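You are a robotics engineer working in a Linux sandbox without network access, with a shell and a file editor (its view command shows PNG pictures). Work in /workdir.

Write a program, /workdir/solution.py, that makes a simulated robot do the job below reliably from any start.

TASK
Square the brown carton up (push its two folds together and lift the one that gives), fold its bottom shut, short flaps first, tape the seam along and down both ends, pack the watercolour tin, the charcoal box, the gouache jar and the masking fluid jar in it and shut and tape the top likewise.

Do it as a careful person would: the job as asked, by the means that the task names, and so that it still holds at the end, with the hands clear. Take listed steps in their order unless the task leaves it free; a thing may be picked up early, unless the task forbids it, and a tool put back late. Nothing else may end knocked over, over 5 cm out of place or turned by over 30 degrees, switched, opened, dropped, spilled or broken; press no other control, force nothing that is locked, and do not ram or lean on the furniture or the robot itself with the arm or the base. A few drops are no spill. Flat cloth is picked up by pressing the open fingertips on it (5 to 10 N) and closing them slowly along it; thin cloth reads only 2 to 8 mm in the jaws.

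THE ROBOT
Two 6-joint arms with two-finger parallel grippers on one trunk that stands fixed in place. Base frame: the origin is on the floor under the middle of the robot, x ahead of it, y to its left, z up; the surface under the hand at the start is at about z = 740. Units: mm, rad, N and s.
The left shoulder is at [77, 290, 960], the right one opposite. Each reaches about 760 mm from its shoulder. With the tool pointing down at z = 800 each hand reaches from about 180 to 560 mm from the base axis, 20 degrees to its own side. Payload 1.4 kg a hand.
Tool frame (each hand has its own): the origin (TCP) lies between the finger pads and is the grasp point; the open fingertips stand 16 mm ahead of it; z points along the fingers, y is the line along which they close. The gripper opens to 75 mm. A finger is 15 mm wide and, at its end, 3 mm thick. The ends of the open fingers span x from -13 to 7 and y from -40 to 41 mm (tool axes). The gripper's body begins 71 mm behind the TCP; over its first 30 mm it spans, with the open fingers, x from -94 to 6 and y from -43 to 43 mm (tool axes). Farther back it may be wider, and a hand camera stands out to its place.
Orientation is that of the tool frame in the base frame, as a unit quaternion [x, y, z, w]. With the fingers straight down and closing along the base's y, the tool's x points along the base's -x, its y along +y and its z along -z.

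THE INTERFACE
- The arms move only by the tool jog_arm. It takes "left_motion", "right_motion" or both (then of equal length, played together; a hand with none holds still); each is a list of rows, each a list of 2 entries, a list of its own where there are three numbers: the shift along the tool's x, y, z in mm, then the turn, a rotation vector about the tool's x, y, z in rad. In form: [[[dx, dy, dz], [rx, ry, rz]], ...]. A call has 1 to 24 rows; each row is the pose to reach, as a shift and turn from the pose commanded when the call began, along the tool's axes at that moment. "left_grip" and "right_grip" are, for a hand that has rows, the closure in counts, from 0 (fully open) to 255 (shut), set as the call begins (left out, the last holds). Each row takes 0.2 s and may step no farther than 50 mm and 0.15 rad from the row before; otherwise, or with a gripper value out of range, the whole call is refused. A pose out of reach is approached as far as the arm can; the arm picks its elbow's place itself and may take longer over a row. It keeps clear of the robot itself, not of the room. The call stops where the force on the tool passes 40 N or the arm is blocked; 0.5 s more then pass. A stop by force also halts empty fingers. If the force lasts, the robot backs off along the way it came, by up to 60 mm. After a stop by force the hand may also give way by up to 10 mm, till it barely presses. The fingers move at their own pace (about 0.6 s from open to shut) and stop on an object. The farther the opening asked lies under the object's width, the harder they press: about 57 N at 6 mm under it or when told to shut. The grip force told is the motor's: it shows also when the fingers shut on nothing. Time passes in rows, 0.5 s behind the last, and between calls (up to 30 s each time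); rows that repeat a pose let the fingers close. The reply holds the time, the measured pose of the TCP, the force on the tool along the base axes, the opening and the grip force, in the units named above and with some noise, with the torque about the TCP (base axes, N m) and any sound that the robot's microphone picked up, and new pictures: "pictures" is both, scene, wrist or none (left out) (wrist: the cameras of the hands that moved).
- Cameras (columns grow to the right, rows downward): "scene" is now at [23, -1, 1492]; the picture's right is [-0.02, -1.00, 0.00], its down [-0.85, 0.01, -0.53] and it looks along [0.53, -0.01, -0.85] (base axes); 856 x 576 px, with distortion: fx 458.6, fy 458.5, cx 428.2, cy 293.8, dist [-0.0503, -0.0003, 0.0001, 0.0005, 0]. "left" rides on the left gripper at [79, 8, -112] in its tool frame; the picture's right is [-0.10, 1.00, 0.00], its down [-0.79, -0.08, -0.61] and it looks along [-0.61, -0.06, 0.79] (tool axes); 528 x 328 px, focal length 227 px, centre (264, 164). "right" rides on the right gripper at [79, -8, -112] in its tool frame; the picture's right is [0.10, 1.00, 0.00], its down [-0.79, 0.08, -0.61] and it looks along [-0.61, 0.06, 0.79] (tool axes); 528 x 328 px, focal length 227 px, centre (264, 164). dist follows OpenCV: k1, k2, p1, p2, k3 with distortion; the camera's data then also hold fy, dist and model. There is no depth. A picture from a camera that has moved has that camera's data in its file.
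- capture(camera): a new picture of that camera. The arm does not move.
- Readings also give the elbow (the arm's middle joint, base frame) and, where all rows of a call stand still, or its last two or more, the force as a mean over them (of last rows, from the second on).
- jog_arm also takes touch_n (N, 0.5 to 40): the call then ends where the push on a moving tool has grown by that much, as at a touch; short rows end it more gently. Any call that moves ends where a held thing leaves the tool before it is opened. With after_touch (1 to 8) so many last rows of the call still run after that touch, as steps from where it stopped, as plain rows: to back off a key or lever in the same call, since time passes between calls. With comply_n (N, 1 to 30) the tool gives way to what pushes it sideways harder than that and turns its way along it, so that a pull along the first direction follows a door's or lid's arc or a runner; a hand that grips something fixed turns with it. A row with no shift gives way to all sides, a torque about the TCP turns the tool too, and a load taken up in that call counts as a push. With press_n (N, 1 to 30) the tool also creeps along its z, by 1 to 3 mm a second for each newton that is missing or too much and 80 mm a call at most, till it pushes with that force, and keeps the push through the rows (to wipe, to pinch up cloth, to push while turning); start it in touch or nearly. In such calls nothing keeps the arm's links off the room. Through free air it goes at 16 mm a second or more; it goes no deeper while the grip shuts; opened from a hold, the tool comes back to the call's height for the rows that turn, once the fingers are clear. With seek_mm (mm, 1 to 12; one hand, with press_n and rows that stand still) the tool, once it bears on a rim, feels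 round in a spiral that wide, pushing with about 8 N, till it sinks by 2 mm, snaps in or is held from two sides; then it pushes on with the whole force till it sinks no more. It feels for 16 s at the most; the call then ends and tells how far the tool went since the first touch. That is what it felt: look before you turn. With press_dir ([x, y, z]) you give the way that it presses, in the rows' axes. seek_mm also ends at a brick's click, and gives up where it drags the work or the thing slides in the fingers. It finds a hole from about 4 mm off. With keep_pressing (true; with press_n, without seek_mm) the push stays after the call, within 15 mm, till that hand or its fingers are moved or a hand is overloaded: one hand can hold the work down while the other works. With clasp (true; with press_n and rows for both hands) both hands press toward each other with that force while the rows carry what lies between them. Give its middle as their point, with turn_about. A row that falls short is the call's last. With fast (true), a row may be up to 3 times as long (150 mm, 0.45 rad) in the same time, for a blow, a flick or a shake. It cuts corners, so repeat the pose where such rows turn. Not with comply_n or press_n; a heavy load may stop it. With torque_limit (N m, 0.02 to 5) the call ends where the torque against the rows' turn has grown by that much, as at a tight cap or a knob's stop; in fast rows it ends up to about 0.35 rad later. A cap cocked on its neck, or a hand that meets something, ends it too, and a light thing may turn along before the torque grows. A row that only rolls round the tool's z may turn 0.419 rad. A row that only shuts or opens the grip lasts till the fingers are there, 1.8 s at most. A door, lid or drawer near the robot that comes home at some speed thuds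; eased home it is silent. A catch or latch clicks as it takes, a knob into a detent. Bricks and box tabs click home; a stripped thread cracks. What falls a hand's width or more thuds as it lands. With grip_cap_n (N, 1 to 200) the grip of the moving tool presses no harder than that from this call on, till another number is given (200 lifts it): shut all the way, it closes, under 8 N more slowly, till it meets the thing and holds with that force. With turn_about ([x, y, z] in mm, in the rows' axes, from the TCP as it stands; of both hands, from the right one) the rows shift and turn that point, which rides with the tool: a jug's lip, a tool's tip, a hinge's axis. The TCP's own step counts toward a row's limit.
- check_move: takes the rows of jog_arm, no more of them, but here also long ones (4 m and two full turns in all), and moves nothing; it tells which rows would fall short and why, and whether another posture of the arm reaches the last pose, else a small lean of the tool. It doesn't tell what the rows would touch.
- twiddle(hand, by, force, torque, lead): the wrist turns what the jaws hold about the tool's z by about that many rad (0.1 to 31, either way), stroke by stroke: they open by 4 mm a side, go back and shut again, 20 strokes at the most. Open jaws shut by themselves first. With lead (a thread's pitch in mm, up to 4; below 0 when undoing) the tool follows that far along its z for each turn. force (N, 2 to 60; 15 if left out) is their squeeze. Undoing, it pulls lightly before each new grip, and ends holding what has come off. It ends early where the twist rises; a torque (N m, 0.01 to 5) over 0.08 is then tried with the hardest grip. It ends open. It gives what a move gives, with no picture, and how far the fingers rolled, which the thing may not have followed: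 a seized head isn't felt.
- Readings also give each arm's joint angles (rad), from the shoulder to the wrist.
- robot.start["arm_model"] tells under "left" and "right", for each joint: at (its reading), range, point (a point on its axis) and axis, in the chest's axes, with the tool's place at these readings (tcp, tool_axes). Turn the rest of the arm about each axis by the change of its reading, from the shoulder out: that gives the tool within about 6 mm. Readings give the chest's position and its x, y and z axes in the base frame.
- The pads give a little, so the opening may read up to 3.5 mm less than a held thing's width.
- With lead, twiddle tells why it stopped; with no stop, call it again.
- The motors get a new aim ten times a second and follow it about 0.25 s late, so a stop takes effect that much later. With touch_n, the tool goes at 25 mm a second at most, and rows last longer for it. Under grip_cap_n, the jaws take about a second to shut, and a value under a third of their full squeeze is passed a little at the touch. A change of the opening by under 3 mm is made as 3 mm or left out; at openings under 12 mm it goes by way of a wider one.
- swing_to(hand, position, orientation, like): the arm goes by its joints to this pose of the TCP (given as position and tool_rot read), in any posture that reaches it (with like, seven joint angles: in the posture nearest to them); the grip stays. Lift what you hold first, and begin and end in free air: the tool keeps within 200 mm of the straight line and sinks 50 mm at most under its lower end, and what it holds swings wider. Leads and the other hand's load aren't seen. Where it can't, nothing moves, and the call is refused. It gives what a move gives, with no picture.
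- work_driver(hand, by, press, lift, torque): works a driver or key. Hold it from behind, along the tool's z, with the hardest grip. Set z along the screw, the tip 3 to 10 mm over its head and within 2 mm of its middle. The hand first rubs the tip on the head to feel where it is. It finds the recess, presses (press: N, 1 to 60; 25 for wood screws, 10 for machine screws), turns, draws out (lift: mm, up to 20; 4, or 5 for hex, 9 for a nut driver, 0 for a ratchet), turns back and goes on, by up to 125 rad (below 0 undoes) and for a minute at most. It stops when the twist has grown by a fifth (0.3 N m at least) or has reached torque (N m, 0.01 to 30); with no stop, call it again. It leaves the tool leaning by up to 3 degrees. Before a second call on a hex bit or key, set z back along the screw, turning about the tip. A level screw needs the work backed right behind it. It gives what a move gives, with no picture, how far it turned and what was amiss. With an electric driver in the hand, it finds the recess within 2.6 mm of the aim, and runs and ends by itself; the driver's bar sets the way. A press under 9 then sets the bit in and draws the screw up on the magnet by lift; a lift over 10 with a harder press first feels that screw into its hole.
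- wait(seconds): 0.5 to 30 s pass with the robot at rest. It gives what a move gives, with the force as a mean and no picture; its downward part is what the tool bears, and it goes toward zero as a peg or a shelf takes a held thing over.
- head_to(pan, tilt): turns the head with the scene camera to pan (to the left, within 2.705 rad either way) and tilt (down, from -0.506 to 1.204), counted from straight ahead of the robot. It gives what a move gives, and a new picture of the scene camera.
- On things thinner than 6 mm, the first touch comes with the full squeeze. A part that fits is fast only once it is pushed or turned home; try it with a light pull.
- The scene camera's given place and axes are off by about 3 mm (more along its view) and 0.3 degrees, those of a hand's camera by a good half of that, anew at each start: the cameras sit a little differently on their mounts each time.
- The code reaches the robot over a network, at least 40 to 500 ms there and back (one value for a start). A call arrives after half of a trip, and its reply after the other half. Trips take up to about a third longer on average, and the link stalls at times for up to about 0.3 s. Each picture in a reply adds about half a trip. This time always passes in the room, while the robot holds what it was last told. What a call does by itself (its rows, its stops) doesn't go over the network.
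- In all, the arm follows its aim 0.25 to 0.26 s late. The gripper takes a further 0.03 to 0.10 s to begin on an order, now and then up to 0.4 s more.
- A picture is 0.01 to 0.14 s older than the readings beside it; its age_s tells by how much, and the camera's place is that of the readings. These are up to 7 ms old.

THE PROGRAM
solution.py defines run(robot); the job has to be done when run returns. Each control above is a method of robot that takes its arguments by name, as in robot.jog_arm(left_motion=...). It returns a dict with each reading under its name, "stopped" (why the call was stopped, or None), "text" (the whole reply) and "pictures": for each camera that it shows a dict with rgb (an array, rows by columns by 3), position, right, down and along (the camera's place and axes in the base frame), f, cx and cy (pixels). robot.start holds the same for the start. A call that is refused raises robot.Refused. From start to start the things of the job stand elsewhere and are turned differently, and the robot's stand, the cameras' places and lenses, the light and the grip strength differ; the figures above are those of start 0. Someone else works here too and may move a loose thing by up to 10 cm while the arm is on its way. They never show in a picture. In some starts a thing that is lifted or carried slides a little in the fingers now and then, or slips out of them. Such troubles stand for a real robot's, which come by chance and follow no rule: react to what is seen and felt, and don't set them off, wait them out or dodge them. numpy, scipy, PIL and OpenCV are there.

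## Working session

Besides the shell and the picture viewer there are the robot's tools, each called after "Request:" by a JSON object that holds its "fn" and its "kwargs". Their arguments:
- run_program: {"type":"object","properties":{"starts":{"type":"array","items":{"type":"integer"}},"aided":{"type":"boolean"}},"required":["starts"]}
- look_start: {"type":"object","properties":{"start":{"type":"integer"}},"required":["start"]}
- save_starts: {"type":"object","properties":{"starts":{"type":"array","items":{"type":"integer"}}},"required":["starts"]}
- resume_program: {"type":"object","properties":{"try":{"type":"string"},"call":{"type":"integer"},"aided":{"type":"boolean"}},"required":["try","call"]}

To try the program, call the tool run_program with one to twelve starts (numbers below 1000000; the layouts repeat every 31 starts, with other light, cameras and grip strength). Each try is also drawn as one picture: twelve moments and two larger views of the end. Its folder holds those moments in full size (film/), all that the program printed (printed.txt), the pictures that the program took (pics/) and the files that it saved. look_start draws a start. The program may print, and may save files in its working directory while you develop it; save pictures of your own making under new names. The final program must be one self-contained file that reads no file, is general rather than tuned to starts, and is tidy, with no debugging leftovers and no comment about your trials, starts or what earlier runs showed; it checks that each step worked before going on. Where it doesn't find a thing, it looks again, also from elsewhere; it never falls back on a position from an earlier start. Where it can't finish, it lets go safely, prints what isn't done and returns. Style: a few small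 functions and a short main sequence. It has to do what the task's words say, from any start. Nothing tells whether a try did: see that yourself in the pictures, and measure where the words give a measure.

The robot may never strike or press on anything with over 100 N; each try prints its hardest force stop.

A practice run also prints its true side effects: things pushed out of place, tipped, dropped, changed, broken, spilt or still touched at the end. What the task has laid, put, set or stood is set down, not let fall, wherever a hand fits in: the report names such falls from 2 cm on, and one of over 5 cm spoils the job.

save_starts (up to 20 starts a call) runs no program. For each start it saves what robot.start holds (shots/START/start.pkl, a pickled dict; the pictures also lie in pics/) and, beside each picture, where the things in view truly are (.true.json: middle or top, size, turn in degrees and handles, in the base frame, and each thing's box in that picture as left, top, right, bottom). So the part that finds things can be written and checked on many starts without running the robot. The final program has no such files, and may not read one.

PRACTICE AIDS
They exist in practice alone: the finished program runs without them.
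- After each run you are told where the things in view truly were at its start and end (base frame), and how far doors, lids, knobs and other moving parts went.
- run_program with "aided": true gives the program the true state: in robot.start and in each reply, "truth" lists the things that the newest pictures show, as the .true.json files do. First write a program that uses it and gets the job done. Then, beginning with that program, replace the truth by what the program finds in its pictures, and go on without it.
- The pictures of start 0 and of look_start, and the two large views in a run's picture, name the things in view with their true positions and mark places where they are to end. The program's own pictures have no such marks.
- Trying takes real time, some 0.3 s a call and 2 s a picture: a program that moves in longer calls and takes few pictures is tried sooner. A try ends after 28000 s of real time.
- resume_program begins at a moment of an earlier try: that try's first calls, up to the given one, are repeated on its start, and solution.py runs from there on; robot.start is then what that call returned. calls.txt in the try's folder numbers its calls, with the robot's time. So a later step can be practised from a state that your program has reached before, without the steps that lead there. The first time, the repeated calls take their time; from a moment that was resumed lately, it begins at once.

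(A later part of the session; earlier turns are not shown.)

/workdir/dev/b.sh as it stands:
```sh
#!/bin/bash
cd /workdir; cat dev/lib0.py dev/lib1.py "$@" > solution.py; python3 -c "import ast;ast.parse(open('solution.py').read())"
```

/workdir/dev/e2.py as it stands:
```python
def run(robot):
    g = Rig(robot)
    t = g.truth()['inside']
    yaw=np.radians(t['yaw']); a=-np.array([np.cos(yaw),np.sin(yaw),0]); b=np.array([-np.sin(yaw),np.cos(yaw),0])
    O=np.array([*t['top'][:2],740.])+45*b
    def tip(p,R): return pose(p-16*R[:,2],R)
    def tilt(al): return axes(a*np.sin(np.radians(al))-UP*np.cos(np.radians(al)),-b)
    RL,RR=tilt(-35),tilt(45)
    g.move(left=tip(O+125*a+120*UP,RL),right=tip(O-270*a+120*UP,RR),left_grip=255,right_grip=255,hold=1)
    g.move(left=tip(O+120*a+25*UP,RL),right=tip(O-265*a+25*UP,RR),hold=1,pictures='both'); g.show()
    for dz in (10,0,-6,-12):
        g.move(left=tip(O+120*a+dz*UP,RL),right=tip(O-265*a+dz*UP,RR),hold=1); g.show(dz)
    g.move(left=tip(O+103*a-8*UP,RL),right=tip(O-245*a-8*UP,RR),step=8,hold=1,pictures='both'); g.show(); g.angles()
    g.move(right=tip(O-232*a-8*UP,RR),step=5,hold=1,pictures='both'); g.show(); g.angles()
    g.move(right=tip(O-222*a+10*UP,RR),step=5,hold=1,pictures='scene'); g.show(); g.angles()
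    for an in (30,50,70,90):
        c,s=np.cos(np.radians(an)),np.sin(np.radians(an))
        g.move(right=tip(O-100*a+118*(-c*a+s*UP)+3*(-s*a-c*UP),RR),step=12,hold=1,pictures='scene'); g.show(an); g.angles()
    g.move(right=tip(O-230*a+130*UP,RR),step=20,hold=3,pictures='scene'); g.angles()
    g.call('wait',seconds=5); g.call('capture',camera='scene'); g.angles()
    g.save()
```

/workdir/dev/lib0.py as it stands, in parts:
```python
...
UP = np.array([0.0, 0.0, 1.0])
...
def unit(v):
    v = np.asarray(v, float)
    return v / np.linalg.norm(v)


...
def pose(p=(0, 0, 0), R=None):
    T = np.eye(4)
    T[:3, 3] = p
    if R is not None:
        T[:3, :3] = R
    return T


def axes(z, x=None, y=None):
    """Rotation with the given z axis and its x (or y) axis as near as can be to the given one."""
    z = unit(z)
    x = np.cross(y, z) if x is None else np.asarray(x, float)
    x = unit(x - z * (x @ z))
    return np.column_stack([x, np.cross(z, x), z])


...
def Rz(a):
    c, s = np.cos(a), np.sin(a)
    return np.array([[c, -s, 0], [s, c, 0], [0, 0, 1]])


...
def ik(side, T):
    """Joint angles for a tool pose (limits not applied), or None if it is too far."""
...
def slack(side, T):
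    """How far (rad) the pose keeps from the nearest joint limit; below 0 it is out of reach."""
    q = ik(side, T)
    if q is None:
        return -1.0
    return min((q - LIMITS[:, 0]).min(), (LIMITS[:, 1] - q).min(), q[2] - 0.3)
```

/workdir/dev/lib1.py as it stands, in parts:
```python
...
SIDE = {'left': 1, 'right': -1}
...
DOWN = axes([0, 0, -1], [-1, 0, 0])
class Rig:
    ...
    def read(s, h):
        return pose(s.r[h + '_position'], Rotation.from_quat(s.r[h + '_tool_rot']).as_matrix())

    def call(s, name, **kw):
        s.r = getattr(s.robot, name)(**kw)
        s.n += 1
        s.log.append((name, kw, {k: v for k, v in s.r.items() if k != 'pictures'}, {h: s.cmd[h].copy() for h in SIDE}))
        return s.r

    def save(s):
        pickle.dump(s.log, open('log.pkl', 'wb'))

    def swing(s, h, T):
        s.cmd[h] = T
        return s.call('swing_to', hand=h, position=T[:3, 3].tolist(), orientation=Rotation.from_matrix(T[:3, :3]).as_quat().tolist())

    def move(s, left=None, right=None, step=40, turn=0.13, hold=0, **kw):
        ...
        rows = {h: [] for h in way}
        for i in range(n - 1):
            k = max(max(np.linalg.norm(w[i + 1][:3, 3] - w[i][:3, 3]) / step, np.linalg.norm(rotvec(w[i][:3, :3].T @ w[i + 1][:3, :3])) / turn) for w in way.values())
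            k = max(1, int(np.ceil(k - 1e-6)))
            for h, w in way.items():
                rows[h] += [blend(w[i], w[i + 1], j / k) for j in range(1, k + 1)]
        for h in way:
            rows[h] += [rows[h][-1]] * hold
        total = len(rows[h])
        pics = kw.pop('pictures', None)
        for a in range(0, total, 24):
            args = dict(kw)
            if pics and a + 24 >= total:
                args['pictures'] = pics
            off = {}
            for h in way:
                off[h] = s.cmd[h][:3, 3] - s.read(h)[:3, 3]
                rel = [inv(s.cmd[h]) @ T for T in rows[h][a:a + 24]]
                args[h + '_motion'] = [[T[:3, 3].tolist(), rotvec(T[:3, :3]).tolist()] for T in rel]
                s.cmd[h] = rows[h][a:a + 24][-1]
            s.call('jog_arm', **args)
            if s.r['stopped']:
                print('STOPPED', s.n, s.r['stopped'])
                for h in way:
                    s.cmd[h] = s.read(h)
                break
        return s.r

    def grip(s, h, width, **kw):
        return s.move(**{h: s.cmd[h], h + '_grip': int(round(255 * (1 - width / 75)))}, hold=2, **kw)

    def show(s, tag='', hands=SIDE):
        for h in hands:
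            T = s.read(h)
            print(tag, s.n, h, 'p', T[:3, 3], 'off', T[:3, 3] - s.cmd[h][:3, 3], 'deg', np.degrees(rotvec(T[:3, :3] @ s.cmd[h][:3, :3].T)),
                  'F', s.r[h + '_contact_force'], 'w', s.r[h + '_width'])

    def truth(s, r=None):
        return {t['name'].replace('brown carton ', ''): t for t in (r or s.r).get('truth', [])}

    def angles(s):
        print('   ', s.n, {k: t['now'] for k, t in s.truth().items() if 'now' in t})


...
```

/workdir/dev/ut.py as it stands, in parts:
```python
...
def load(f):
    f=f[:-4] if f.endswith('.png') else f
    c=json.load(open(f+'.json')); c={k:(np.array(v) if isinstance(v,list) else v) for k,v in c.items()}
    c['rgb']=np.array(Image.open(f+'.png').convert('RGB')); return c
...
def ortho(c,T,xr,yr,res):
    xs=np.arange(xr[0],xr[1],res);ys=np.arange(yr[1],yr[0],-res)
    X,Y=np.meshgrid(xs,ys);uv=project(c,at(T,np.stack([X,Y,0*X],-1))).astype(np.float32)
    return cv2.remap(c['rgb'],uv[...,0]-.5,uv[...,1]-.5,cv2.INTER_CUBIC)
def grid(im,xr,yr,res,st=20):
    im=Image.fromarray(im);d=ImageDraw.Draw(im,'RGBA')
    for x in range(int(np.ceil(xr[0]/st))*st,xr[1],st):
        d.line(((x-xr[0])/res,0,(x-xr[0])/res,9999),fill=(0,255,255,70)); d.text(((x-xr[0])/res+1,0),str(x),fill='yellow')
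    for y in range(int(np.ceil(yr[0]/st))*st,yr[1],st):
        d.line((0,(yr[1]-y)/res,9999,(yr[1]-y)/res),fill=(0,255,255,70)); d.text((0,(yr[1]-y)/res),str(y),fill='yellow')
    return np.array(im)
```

View /workdir/dev/a.png

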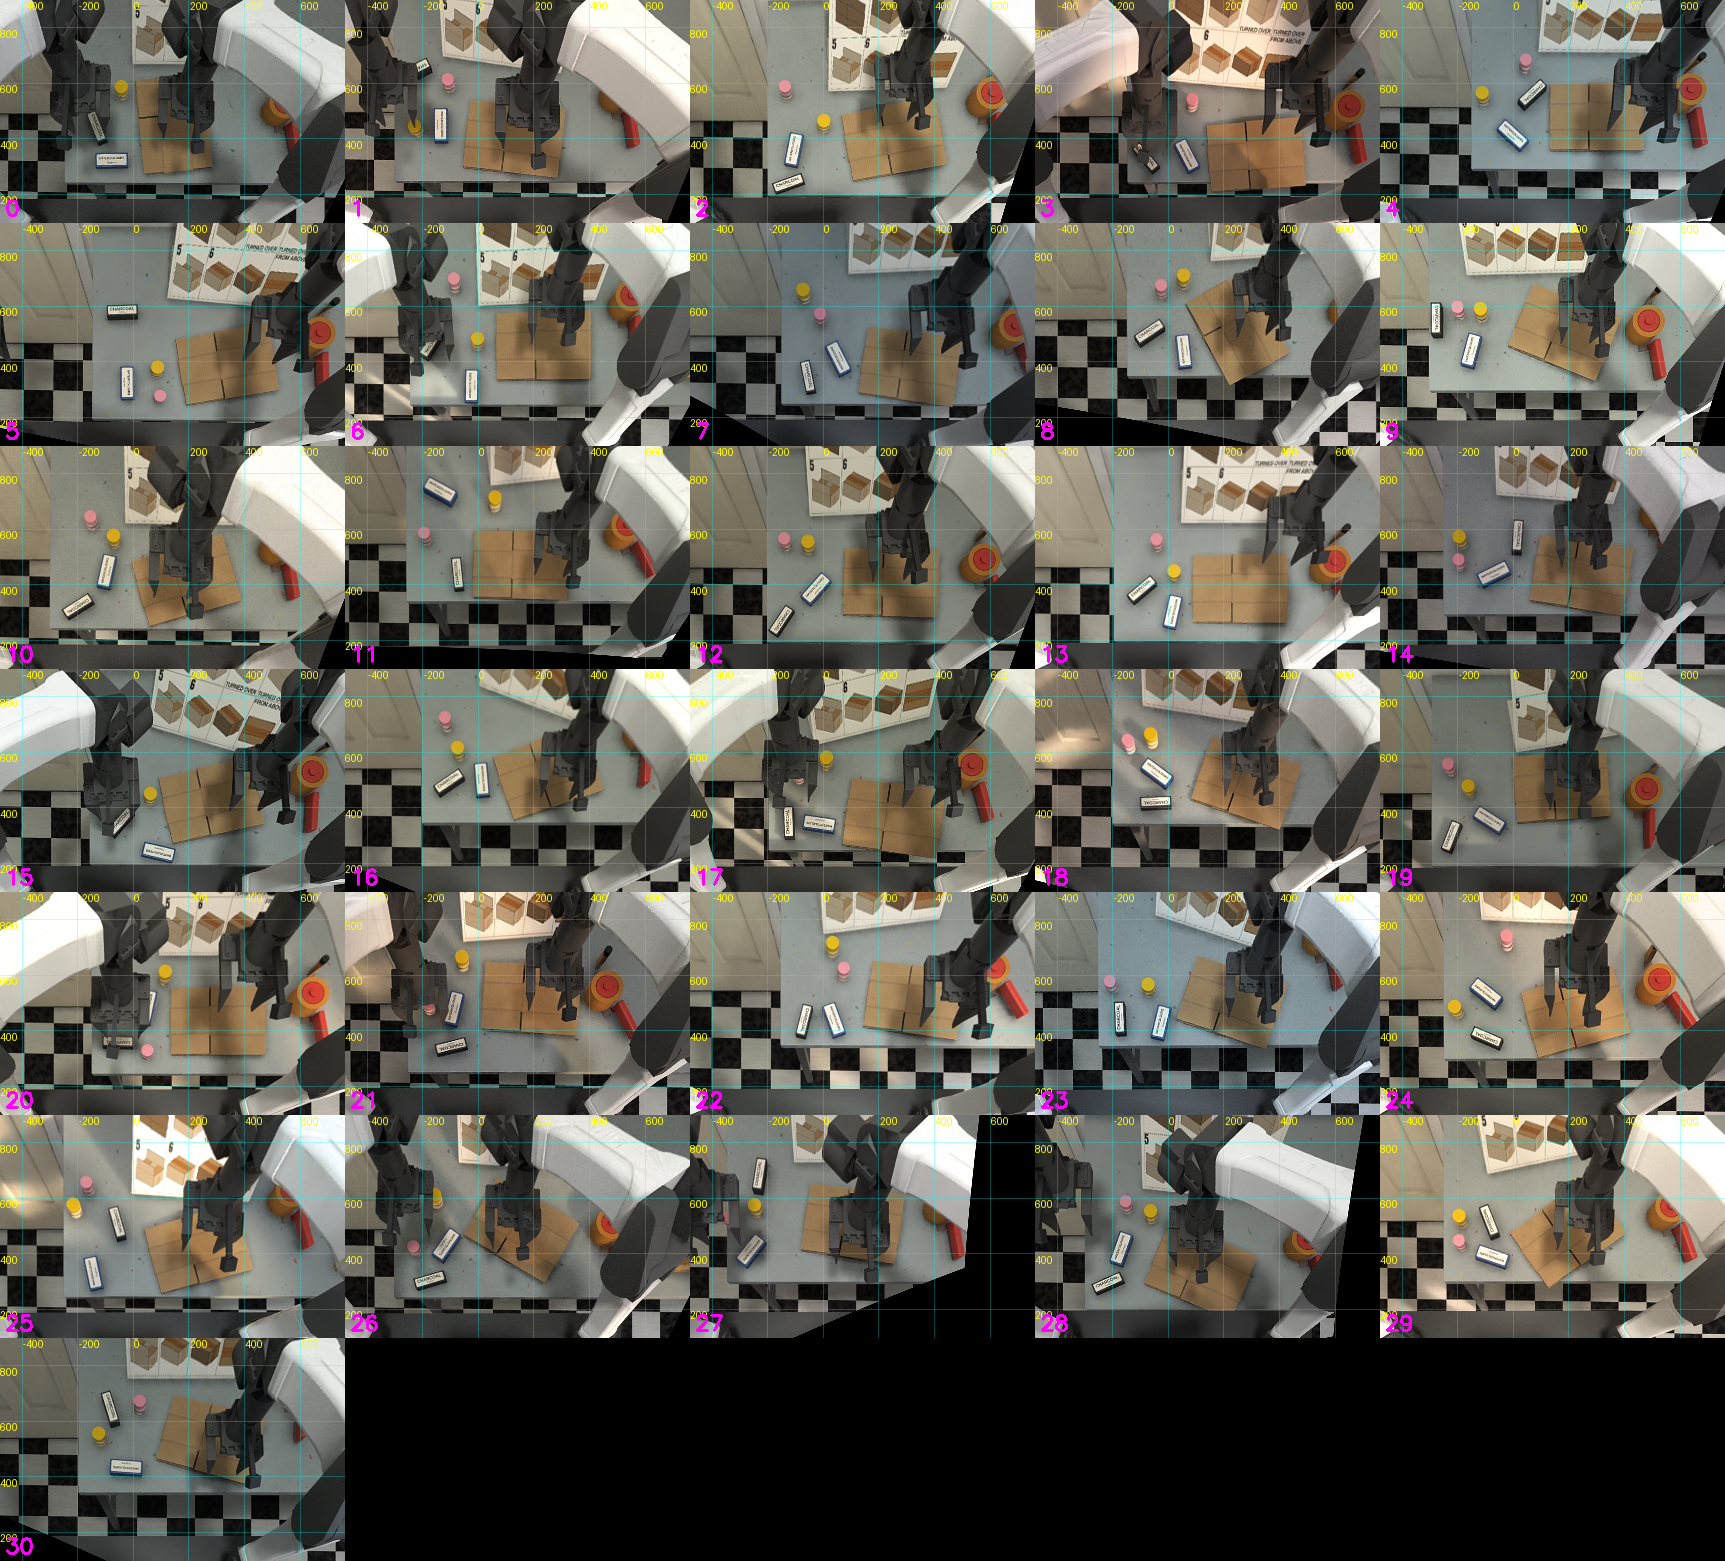

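```bash
cd /workdir
python3 - <<'E'
s=open('dev/lib1.py').read()
s=s.replace("""        total = len(rows[h])
""","""        total = len(rows[h])
        for h in way:
            for T in rows[h]:
                if slack(SIDE[h], T) < 0.0:
                    s.save()
                    raise RuntimeError(f'{h} out of reach {T[:3,3]} {ik(SIDE[h],T)}')
""")
s=s.replace("""            if s.r['stopped']:""","""            for k in s.r:
                if 'out of reach' in k or 'short' in k: print('SHORT', s.n, k, s.r[k])
            if s.r['stopped']:""")
s=s.replace("""print('   ', s.n, {k: t['now'] for k, t in s.truth().items() if 'now' in t})""","""print('   ', s.n, ' '.join(''.join(w[0] if w not in ('back','bottom') else w[:2] for w in k.split())+':%d'%t['now'] for k, t in sorted(s.truth().items()) if 'now' in t), s.truth().get('inside',{}).get('top'))""")
open('dev/lib1.py','w').write(s)
s=open('dev/e2.py').read()
s=s.replace("def tilt(al): return axes(a*np.sin(np.radians(al))-UP*np.cos(np.radians(al)),-b)","def tilt(al,be): return axes(a*np.tan(np.radians(al))+b*np.tan(np.radians(be))-UP,y=a)")
s=s.replace("tilt(-35),tilt(45)","tilt(-35,20),tilt(45,40)")
open('dev/e2.py','w').write(s)
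E
cat > dev/dry.py <<'E'
# kinematic dry run of solution.py: dry.py START
import sys,pickle,json; sys.path.insert(0,'/workdir/dev')
from lib0 import *
class R:
    def __init__(s,n):
        s.start=pickle.load(open(f'/workdir/shots/{n}/start.pkl','rb')); T={}
        for c in ['scene','left','right']:
            for t in json.load(open(f'/workdir/shots/{n}/pics/000_{c}.true.json'))['things']: T[t['name']]=t
        s.start['truth']=list(T.values())
    def __getattr__(s,k): return lambda **kw: s.start
import io,contextlib,os
os.chdir('/tmp'); G={}; exec(open('/workdir/solution.py').read(),G)
with contextlib.redirect_stdout(io.StringIO()): G['run'](R(int(sys.argv[1])))
print('dry ok')
E
dev/b.sh dev/e2.py; python3 dev/dry.py 19
```

```text
dry ok
```

Request:
{"fn": "run_program", "kwargs": {"starts": [19], "aided": true}}

```text
start 19: the program ran to its end; ended at 33 s after 16 calls; force stops 0; side effects: none; picture: runs/007_start19/film.png
truly, at the start (base frame, mm): watercolour tin middle [357.0, 89.0, 751.0], turned 148.0 degrees; brown carton inside top [434.0, -102.0, 813.0], turned -86.0 degrees; charcoal box middle [297.0, 224.0, 753.0], turned -111.0 degrees; gouache jar middle [463.0, 161.0, 761.0], turned -18.0 degrees; masking fluid jar middle [540.0, 230.0, 761.0], turned 96.0 degrees; brown carton front bottom flap middle [392.0, -105.0, 742.0], turned to 0.0 degrees (shut 90.0, open 0.0); brown carton left bottom flap middle [394.0, -75.0, 748.0], turned to 0.0 degrees (shut 90.0, open 0.0); brown carton back bottom flap middle [403.0, -244.0, 751.0], turned to 0.0 degrees (shut 90.0, open 0.0); brown carton left wall middle [476.0, -68.0, 748.0], turned to 2.0 degrees (shut 90.0, open 0.0); brown carton back wall middle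 [489.0, -238.0, 751.0], turned to 178.0 degrees (shut 90.0, open 0.0); brown carton left top flap middle [558.0, -62.0, 748.0], turned to 0.0 degrees (shut 90.0, open 0.0); brown carton front top flap middle [564.0, -92.0, 742.0], turned to 0.0 degrees (shut 90.0, open 0.0); brown carton back top flap middle [575.0, -231.0, 751.0], turned to 0.0 degrees (shut 90.0, open 0.0); red tape gun middle [408.0, -454.0, 769.0], turned 0.0 degrees; carton leaflet middle [738.0, -195.0, 873.0], turned -80.0 degrees
truly, at the end (base frame, mm): brown carton middle [478.0, -98.0, 742.0], turned -86.0 degrees; watercolour tin middle [357.0, 89.0, 751.0], turned 148.0 degrees; brown carton inside top [434.0, -102.0, 813.0], turned -86.0 degrees; charcoal box middle [297.0, 224.0, 753.0], turned -111.0 degrees; gouache jar middle [463.0, 161.0, 761.0], turned -18.0 degrees; masking fluid jar middle [540.0, 230.0, 761.0], turned 96.0 degrees; brown carton left wall middle [476.0, -68.0, 748.0], turned to 2.0 degrees (shut 90.0, open 0.0); brown carton left bottom flap middle [394.0, -75.0, 748.0], turned to 0.0 degrees (shut 90.0, open 0.0); brown carton left top flap middle [558.0, -62.0, 748.0], turned to 0.0 degrees (shut 90.0, open 0.0); brown carton front bottom flap middle [392.0, -105.0, 742.0], turned to 0.0 degrees (shut 90.0, open 0.0); red tape gun middle [408.0, -409.0, 769.0], turned -1.0 degrees; brown carton front top flap middle [564.0, -92.0, 742.0], turned to 0.0 degrees (shut 90.0, open 0.0); brown carton back wall middle [489.0, -238.0, 751.0], turned to 178.0 degrees (shut 90.0, open 0.0); brown carton right top flap middle [573.0, -262.0, 744.0], turned to -0.0 degrees (shut 90.0, open 0.0); brown carton back bottom flap middle [403.0, -244.0, 751.0], turned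 to 0.0 degrees (shut 90.0, open 0.0); brown carton back top flap middle [575.0, -231.0, 751.0], turned to 0.0 degrees (shut 90.0, open 0.0)
truly, parts that move: brown carton front bottom flap turns from 90 (shut) to 0 (open) degrees: 0 at the start, 0 to 0 on the way, 0 at the end; brown carton left bottom flap turns from 90 (shut) to 0 (open) degrees: 0 at the start, 0 to 0 on the way, 0 at the end; brown carton back bottom flap turns from 90 (shut) to 0 (open) degrees: 0 at the start, 0 to 0 on the way, 0 at the end; brown carton left wall turns from 90 (shut) to 0 (open) degrees: 2 at the start, 2 to 2 on the way, 2 at the end; brown carton back wall turns from 90 (shut) to 0 (open) degrees: 178 at the start, 178 to 178 on the way, 178 at the end; brown carton left top flap turns from 90 (shut) to 0 (open) degrees: 0 at the start, 0 to 0 on the way, 0 at the end; brown carton front top flap turns from 90 (shut) to 0 (open) degrees: 0 at the start, 0 to 0 on the way, 0 at the end; brown carton back top flap turns from 90 (shut) to 0 (open) degrees: 0 at the start, 0 to 0 on the way, 0 at the end
 [ 1.37 -0.57 -1.37] F [-4.6, 0.8, 17.2] w 0.0
-12 6 left p [469.5  30.2 748.9] off [4.15 0.9  8.34] deg [-0.03 -0.91 -0.24] F [-1.2, 0.2, 0.6] w 0.0
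-12 6 right p [ 497.9 -376.9  783.9] off [ 7.99 -3.41 46.17] deg [ 1.68 -0.43 -1.6 ] F [-5.0, -1.1, 19.8] w 0.0
 7 left p [467.5  13.3 751.4] off [0.97 0.96 6.84] deg [-0.56 -0.87 -0.59] F [-1.1, 0.4, 0.9] w 0.0
 7 right p [ 501.  -375.3  784.2] off [ 12.49 -21.76  42.47] deg [ 0.56 -1.11 -3.53] F [-3.6, -6.7, 20.6] w 0.0
    7 babof:0 batf:0 baw:178 fbof:0 ftf:0 lbof:0 ltf:0 lw:2 [434.0, -102.0, 813.0]
 8 left p [467.5  13.1 751.4] off [0.97 0.76 6.84] deg [-0.7  -1.   -0.58] F [-2.7, 1.6, 0.4] w 0.0
 8 right p [ 505.  -361.4  784. ] off [ 17.39 -20.83  42.27] deg [-0.7  -1.96 -2.84] F [-0.8, -6.2, 20.5] w 0.0
    8 babof:0 batf:0 baw:178 fbof:0 ftf:0 lbof:0 ltf:0 lw:2 [434.0, -102.0, 813.0]
 9 left p [467.6  13.  751.5] off [1.07 0.66 6.94] deg [-0.7  -1.   -0.58] F [-1.6, 0.6, 0.7] w 0.0
 9 right p [ 505.1 -347.   785. ] off [ 18.19 -16.4   25.27] deg [-1.86 -2.64 -1.81] F [2.2, -5.0, 12.9] w 0.0
    9 babof:0 batf:0 baw:178 fbof:0 ftf:0 lbof:0 ltf:0 lw:2 [434.0, -102.0, 813.0]
30 10 left p [467.7  12.8 751.5] off [1.17 0.46 6.94] deg [-0.7  -1.   -0.58] F [-2.6, 1.7, 1.8] w 0.0
30 10 right p [ 488.5 -316.4  801.7] off [ 2.87 -4.07 -4.43] deg [-0.18 -0.59  0.15] F [3.3, -1.4, -0.1] w 0.0
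    10 babof:0 batf:0 baw:178 fbof:0 ftf:0 lbof:0 ltf:0 lw:2 [434.0, -102.0, 813.0]
50 11 left p [467.9  13.  751.6] off [1.37 0.66 7.04] deg [-0.7  -1.   -0.58] F [-1.7, 1.6, 0.2] w 0.0
50 11 right p [ 487.2 -288.7  835.1] off [ 3.35 -1.85 -3.09] deg [ 0.36 -0.61  0.46] F [1.4, -1.1, -0.5] w 0.0
    11 babof:0 batf:0 baw:178 fbof:0 ftf:0 lbof:0 ltf:0 lw:2 [434.0, -102.0, 813.0]
70 12 left p [468.   12.9 751.6] off [1.47 0.56 7.04] deg [-0.7  -1.   -0.58] F [-2.0, 0.6, 1.8] w 0.0
70 12 right p [ 480.4 -253.   854.6] off [-1.01 -1.03 -4.99] deg [0.57 0.95 0.56] F [1.3, -1.1, -0.2] w 0.0
    12 babof:0 batf:0 baw:178 fbof:0 ftf:0 lbof:0 ltf:0 lw:2 [434.0, -102.0, 813.0]
90 13 left p [468.   12.7 751.6] off [1.47 0.36 7.04] deg [-0.7  -1.   -0.58] F [-2.6, 0.3, 0.7] w 0.0
90 13 right p [ 476.3 -212.7  862.2] off [-2.31 -0.81 -5.53] deg [0.4  1.18 0.58] F [2.3, -0.2, -1.1] w 0.0
    13 babof:0 batf:0 baw:178 fbof:0 ftf:0 lbof:0 ltf:0 lw:2 [434.0, -102.0, 813.0]
    14 babof:0 batf:0 baw:178 fbof:0 ftf:0 lbof:0 ltf:0 lw:2 [434.0, -102.0, 813.0]
    16 babof:0 batf:0 baw:178 fbof:0 ftf:0 lbof:0 ltf:0 lw:2 [434.0, -102.0, 813.0]
```

```bash
cd /workdir; cat > dev/e3.py <<'E'

def run(robot):
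    g = Rig(robot)
    g.swing('left', pose([250,500,1000], DOWN))
    g.call('head_to',pan=-0.25,tilt=0.75)
    z=unit([0.75,0.5,0.25]); P=np.array([400,-60,1230.])
    los=unit(P-z*80-[23,0,1492])
    z=unit(np.cross(los,[0.6,0,0.8])); z*=np.sign(z[1]); z=unit(z+0.25*np.array([1,0,0]))
    for k,ro in enumerate((0,90,-90)):
        T=pose(P,axes(z,[0,0,-1])@Rz(np.radians(ro)))
        print(ro,ik(-1,T),slack(-1,T))
        if slack(-1,T)<0: continue
        g.swing('right',T); g.call('capture',camera='scene'); g.show('',['right'])
        g.grip('right',0 if k%2==0 else 75,pictures='both')
    g.save()
E
dev/b.sh dev/e3.py; sed -i 's/^with contextlib.redirect_stdout(io.StringIO()):/with contextlib.redirect_stdout(io.StringIO() if len(sys.argv)<3 else sys.stdout):/' dev/dry.py; python3 dev/dry.py 19 v | grep -v right
```

```text
0 [ 0.33 -0.15  1.6   0.31  0.77 -0.14] 0.7333652468665981
90 [ 0.23 -0.08  1.71  0.16  0.66  1.4 ] 0.6276067016148793
-90 [ 0.44 -0.32  1.91  0.15  0.87 -1.68] 0.3749315124931467
dry ok
```

Request:
{"fn": "run_program", "kwargs": {"starts": [19]}}

```text
start 19: the program crashed; ended at 4 s after 4 calls; force stops 0; side effects: none; picture: runs/008_start19/film.png
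truly, at the start (base frame, mm): watercolour tin middle [357.0, 89.0, 751.0], turned 148.0 degrees; brown carton inside top [434.0, -102.0, 813.0], turned -86.0 degrees; charcoal box middle [297.0, 224.0, 753.0], turned -111.0 degrees; gouache jar middle [463.0, 161.0, 761.0], turned -18.0 degrees; masking fluid jar middle [540.0, 230.0, 761.0], turned 96.0 degrees; brown carton front bottom flap middle [392.0, -105.0, 742.0], turned to 0.0 degrees (shut 90.0, open 0.0); brown carton left bottom flap middle [394.0, -75.0, 748.0], turned to 0.0 degrees (shut 90.0, open 0.0); brown carton back bottom flap middle [403.0, -244.0, 751.0], turned to 0.0 degrees (shut 90.0, open 0.0); brown carton left wall middle [476.0, -68.0, 748.0], turned to 2.0 degrees (shut 90.0, open 0.0); brown carton back wall middle [489.0, -238.0, 751.0], turned to 178.0 degrees (shut 90.0, open 0.0); brown carton left top flap middle [558.0, -62.0, 748.0], turned to 0.0 degrees (shut 90.0, open 0.0); brown carton front top flap middle [564.0, -92.0, 742.0], turned to 0.0 degrees (shut 90.0, open 0.0); brown carton back top flap middle [575.0, -231.0, 751.0], turned to 0.0 degrees (shut 90.0, open 0.0); red tape gun middle [408.0, -454.0, 769.0], turned 0.0 degrees; carton leaflet middle [738.0, -195.0, 873.0], turned -80.0 degrees
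truly, at the end (base frame, mm): watercolour tin middle [357.0, 89.0, 751.0], turned 148.0 degrees; brown carton inside top [434.0, -102.0, 813.0], turned -86.0 degrees; charcoal box middle [297.0, 224.0, 753.0], turned -111.0 degrees; gouache jar middle [463.0, 161.0, 761.0], turned -18.0 degrees; masking fluid jar middle [540.0, 230.0, 761.0], turned 96.0 degrees
truly, parts that move: brown carton front bottom flap turns from 90 (shut) to 0 (open) degrees: 0 at the start, 0 to 0 on the way, 0 at the end; brown carton left bottom flap turns from 90 (shut) to 0 (open) degrees: 0 at the start, 0 to 0 on the way, 0 at the end; brown carton back bottom flap turns from 90 (shut) to 0 (open) degrees: 0 at the start, 0 to 0 on the way, 0 at the end; brown carton left wall turns from 90 (shut) to 0 (open) degrees: 2 at the start, 2 to 2 on the way, 2 at the end; brown carton back wall turns from 90 (shut) to 0 (open) degrees: 178 at the start, 178 to 178 on the way, 178 at the end; brown carton left top flap turns from 90 (shut) to 0 (open) degrees: 0 at the start, 0 to 0 on the way, 0 at the end; brown carton front top flap turns from 90 (shut) to 0 (open) degrees: 0 at the start, 0 to 0 on the way, 0 at the end; brown carton back top flap turns from 90 (shut) to 0 (open) degrees: 0 at the start, 0 to 0 on the way, 0 at the end
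0 [ 0.33 -0.15  1.6   0.31  0.77 -0.14] 0.7333652468665981
Traceback (most recent call last):
  File "solution.py", line 219, in run
    g.swing('right',T); g.call('capture',camera='scene'); g.show('',['right'])
                                                          ~~~~~~^^^^^^^^^^^^^^
  File "solution.py", line 190, in show
    T = s.read(h)
  File "solution.py", line 130, in read
    return pose(s.r[h + '_position'], Rotation.from_quat(s.r[h + '_tool_rot']).as_matrix())
                ~~~^^^^^^^^^^^^^^^^^
KeyError: 'right_position'
```

```bash
cd /workdir; R=$(ls -d runs/*start* | tail -1); ls $R/pics/*.png; python3 - <<'E'
import sys; sys.path.insert(0,'/workdir/dev')
from ut import *
R=sorted(glob.glob('runs/*start*'))[-1]
L=pickle.load(open(R+'/log.pkl','rb'))
fs=sorted(glob.glob(R+'/pics/*scene.png'))[2:]
rs=[r for n,kw,r,c in L if n=='capture' or 'pictures' in kw]
out=[]
for f,r in zip(fs,rs):
    c=load(f); T=pose(r['right_position'],Rotation.from_quat(r['right_tool_rot']).as_matrix())
    los=T[:3,:3].T@unit(T[:3,3]-c['position']); print(f,los)
    M=np.array([[0,1,0],[0,0,1],[1,0,0.]]) if abs(los[1])>abs(los[0]) else np.array([[0,0,-1],[0,1,0],[1,0,0.]])
    xr,yr,res=(-260,40),(-130,130),0.5
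    out.append(grid(ortho(c,T@pose(R=M),xr,yr,res),xr,yr,res))
Image.fromarray(np.vstack([np.hstack(out[:3]),np.hstack(out[3:6])])).save('dev/a.png')
E
```

```text
runs/008_start19/pics/000_left.png
runs/008_start19/pics/000_right.png
runs/008_start19/pics/000_scene.png
runs/008_start19/pics/002_scene.png
runs/008_start19/pics/004_scene.pngTraceback (most recent call last):
  File "<stdin>", line 4, in <module>
FileNotFoundError: [Errno 2] No such file or directory: 'runs/008_start19/log.pkl'
```

View /workdir/dev/a.png

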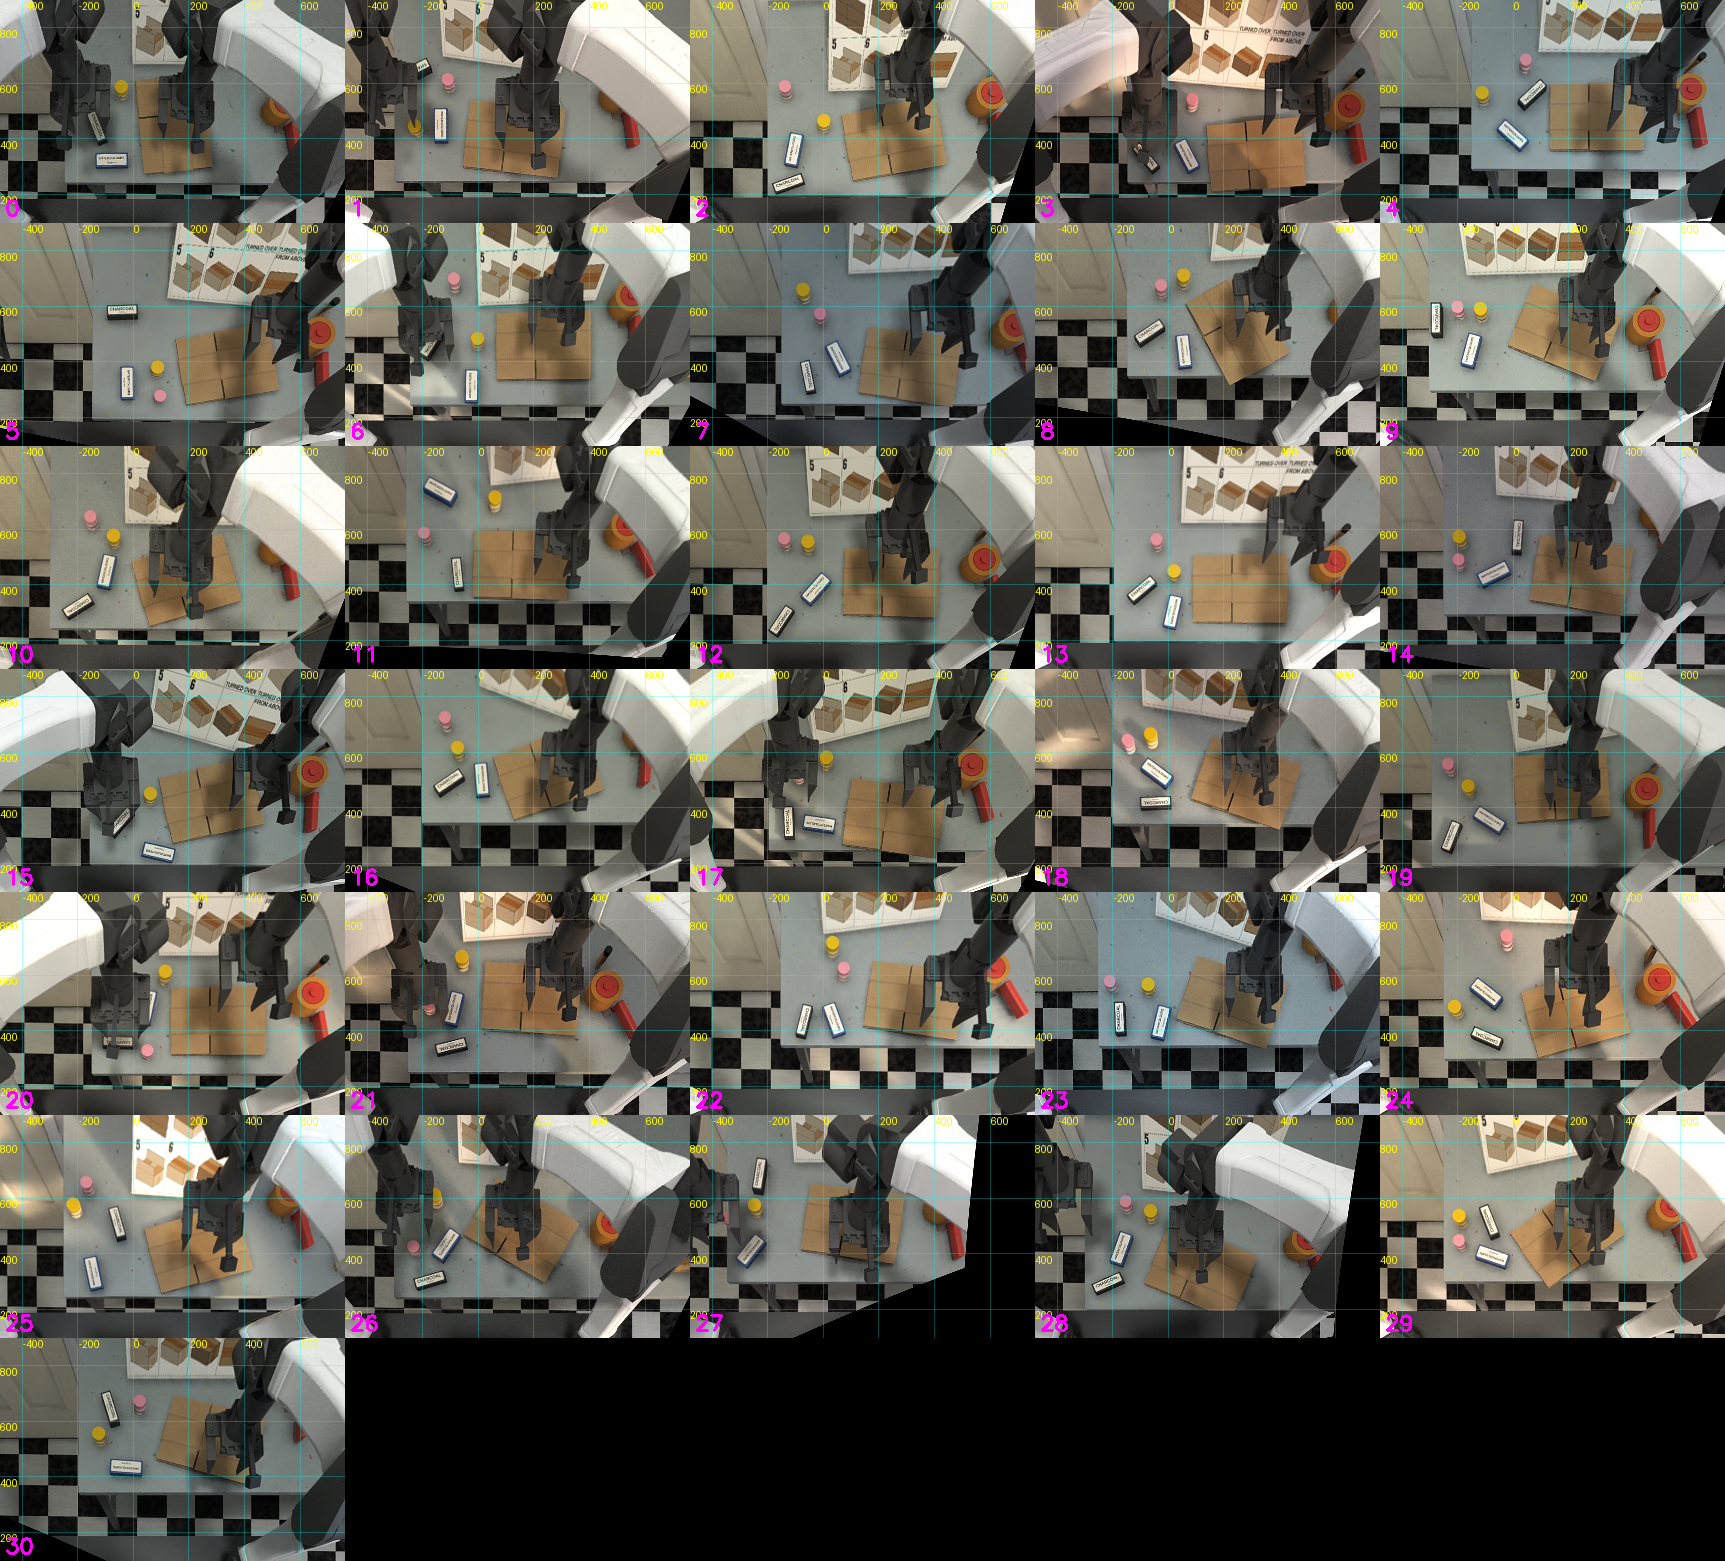

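```bash
cd /workdir; rm -f dev/*.png; python3 - <<'E'
s=open('dev/lib1.py').read()
s=s.replace("        s.r = getattr(s.robot, name)(**kw)\n","        r = getattr(s.robot, name)(**kw)\n        s.r = {**s.r, **r} if name == 'capture' else r\n")
open('dev/lib1.py','w').write(s)
E
dev/b.sh dev/e3.py
```

```text
(no output)
```

Request:
{"fn": "run_program", "kwargs": {"starts": [19], "aided": true}}

```text
start 19: the program ran to its end; ended at 15 s after 11 calls; force stops 0; side effects: none; picture: runs/009_start19/film.png
truly, at the start (base frame, mm): watercolour tin middle [357.0, 89.0, 751.0], turned 148.0 degrees; brown carton inside top [434.0, -102.0, 813.0], turned -86.0 degrees; charcoal box middle [297.0, 224.0, 753.0], turned -111.0 degrees; gouache jar middle [463.0, 161.0, 761.0], turned -18.0 degrees; masking fluid jar middle [540.0, 230.0, 761.0], turned 96.0 degrees; brown carton front bottom flap middle [392.0, -105.0, 742.0], turned to 0.0 degrees (shut 90.0, open 0.0); brown carton left bottom flap middle [394.0, -75.0, 748.0], turned to 0.0 degrees (shut 90.0, open 0.0); brown carton back bottom flap middle [403.0, -244.0, 751.0], turned to 0.0 degrees (shut 90.0, open 0.0); brown carton left wall middle [476.0, -68.0, 748.0], turned to 2.0 degrees (shut 90.0, open 0.0); brown carton back wall middle [489.0, -238.0, 751.0], turned to 178.0 degrees (shut 90.0, open 0.0); brown carton left top flap middle [558.0, -62.0, 748.0], turned to 0.0 degrees (shut 90.0, open 0.0); brown carton front top flap middle [564.0, -92.0, 742.0], turned to 0.0 degrees (shut 90.0, open 0.0); brown carton back top flap middle [575.0, -231.0, 751.0], turned to 0.0 degrees (shut 90.0, open 0.0); red tape gun middle [408.0, -454.0, 769.0], turned 0.0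 degrees; carton leaflet middle [738.0, -195.0, 873.0], turned -80.0 degrees
truly, at the end (base frame, mm): watercolour tin middle [357.0, 89.0, 751.0], turned 148.0 degrees; brown carton inside top [434.0, -102.0, 813.0], turned -86.0 degrees; charcoal box middle [297.0, 224.0, 753.0], turned -111.0 degrees; gouache jar middle [463.0, 161.0, 761.0], turned -18.0 degrees; masking fluid jar middle [540.0, 230.0, 761.0], turned 96.0 degrees
truly, parts that move: brown carton front bottom flap turns from 90 (shut) to 0 (open) degrees: 0 at the start, 0 to 0 on the way, 0 at the end; brown carton left bottom flap turns from 90 (shut) to 0 (open) degrees: 0 at the start, 0 to 0 on the way, 0 at the end; brown carton back bottom flap turns from 90 (shut) to 0 (open) degrees: 0 at the start, 0 to 0 on the way, 0 at the end; brown carton left wall turns from 90 (shut) to 0 (open) degrees: 2 at the start, 2 to 2 on the way, 2 at the end; brown carton back wall turns from 90 (shut) to 0 (open) degrees: 178 at the start, 178 to 178 on the way, 178 at the end; brown carton left top flap turns from 90 (shut) to 0 (open) degrees: 0 at the start, 0 to 0 on the way, 0 at the end; brown carton front top flap turns from 90 (shut) to 0 (open) degrees: 0 at the start, 0 to 0 on the way, 0 at the end; brown carton back top flap turns from 90 (shut) to 0 (open) degrees: 0 at the start, 0 to 0 on the way, 0 at the end
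0 [ 0.33 -0.15  1.6   0.31  0.77 -0.14] 0.7333652468665981
 4 right p [ 397.4  -66.4 1234.3] off [-2.6 -6.4  4.3] deg [ 0.57  2.74 -3.84] F [-1.1, 0.8, 0.6] w 74.9
90 [ 0.23 -0.08  1.71  0.16  0.66  1.4 ] 0.6276067016148793
 7 right p [ 397.4  -60.  1231.7] off [-2.6  0.   1.7] deg [-1.9  -3.66 -0.18] F [0.7, 0.9, 2.2] w 0.0
-90 [ 0.44 -0.32  1.91  0.15  0.87 -1.68] 0.3749315124931467
 10 right p [ 402.1  -59.5 1226.6] off [ 2.1  0.5 -3.4] deg [1.27 4.06 0.02] F [0.5, 0.0, 1.0] w 74.9
```

```bash
cd /workdir; python3 - <<'E'
import sys; sys.path.insert(0,'/workdir/dev')
from ut import *
R=sorted(glob.glob('runs/*start*'))[-1]
L=pickle.load(open(R+'/log.pkl','rb'))
fs=sorted(glob.glob(R+'/pics/*scene.png'))[2:]
rs=[r for n,kw,r,c in L if n=='capture' or 'pictures' in kw]
out=[]
for f,r in zip(fs,rs):
    c=load(f); T=pose(r['right_position'],Rotation.from_quat(r['right_tool_rot']).as_matrix())
    los=T[:3,:3].T@unit(T[:3,3]-c['position']); print(f,los)
    M=np.array([[0,1,0],[0,0,1],[1,0,0.]]) if abs(los[1])>abs(los[0]) else np.array([[0,0,-1],[0,1,0],[1,0,0.]])
    xr,yr,res=(-260,40),(-130,130),0.5
    out.append(grid(ortho(c,T@pose(R=M),xr,yr,res),xr,yr,res))
Image.fromarray(np.vstack([np.hstack(out[:3]),np.hstack(out[3:6])])).save('dev/a.png')
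E
```

```text
runs/009_start19/pics/004_scene.png [ 0.52 -0.77  0.36]
runs/009_start19/pics/005_scene.png [ 0.56 -0.76  0.33]
runs/009_start19/pics/007_scene.png [-0.71 -0.62  0.34]
runs/009_start19/pics/008_scene.png [-0.75 -0.58  0.33]
runs/009_start19/pics/010_scene.png [0.79 0.51 0.32]
runs/009_start19/pics/011_scene.png [0.76 0.55 0.33]
```

View /workdir/dev/a.png

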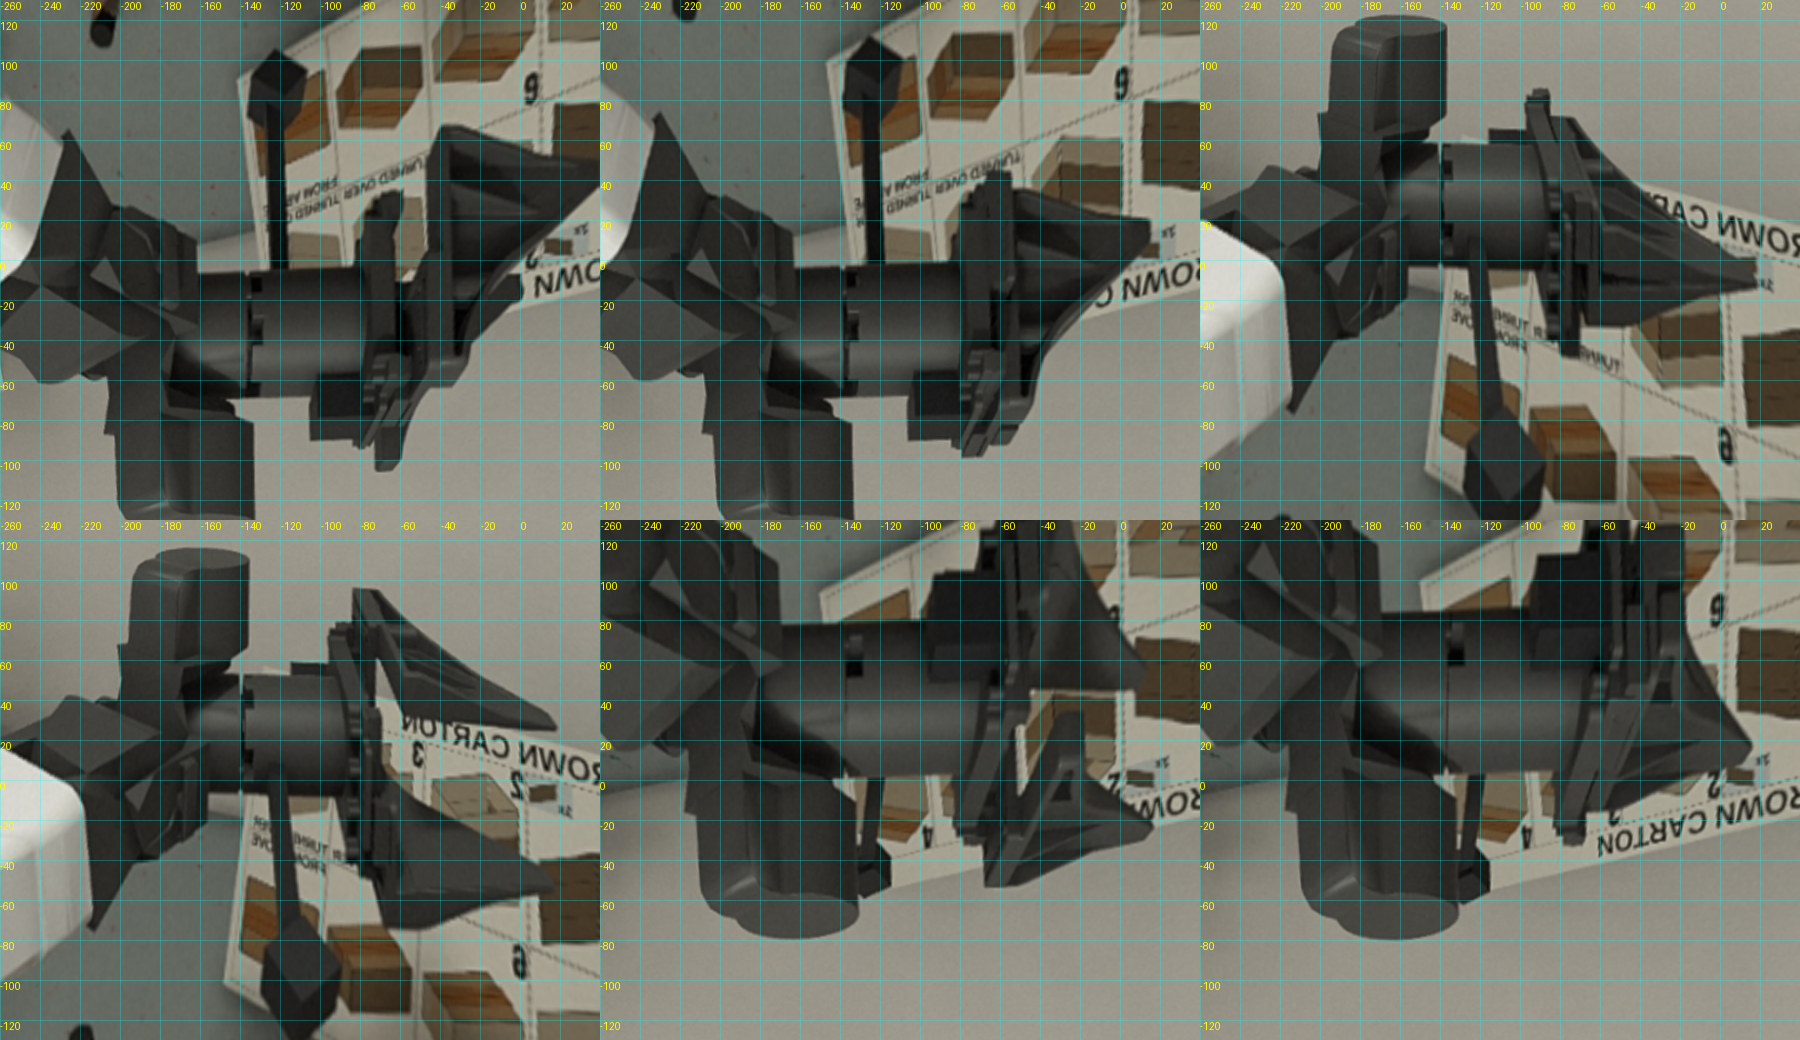

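```bash
cd /workdir; rm -f dev/*.png
sed -i 's/tilt(-35,20),tilt(45,40)/tilt(-35,15),tilt(35,15)/; s/for dz in (10,0,-6,-12)/for dz in (0,-10,-20)/; s/-8\*UP/-17*UP/g; s/O+125\*a/O+115*a/; s/O+120\*a/O+115*a/g' dev/e2.py; dev/b.sh dev/e2.py; python3 dev/dry.py 1
```

```text
dry ok
```

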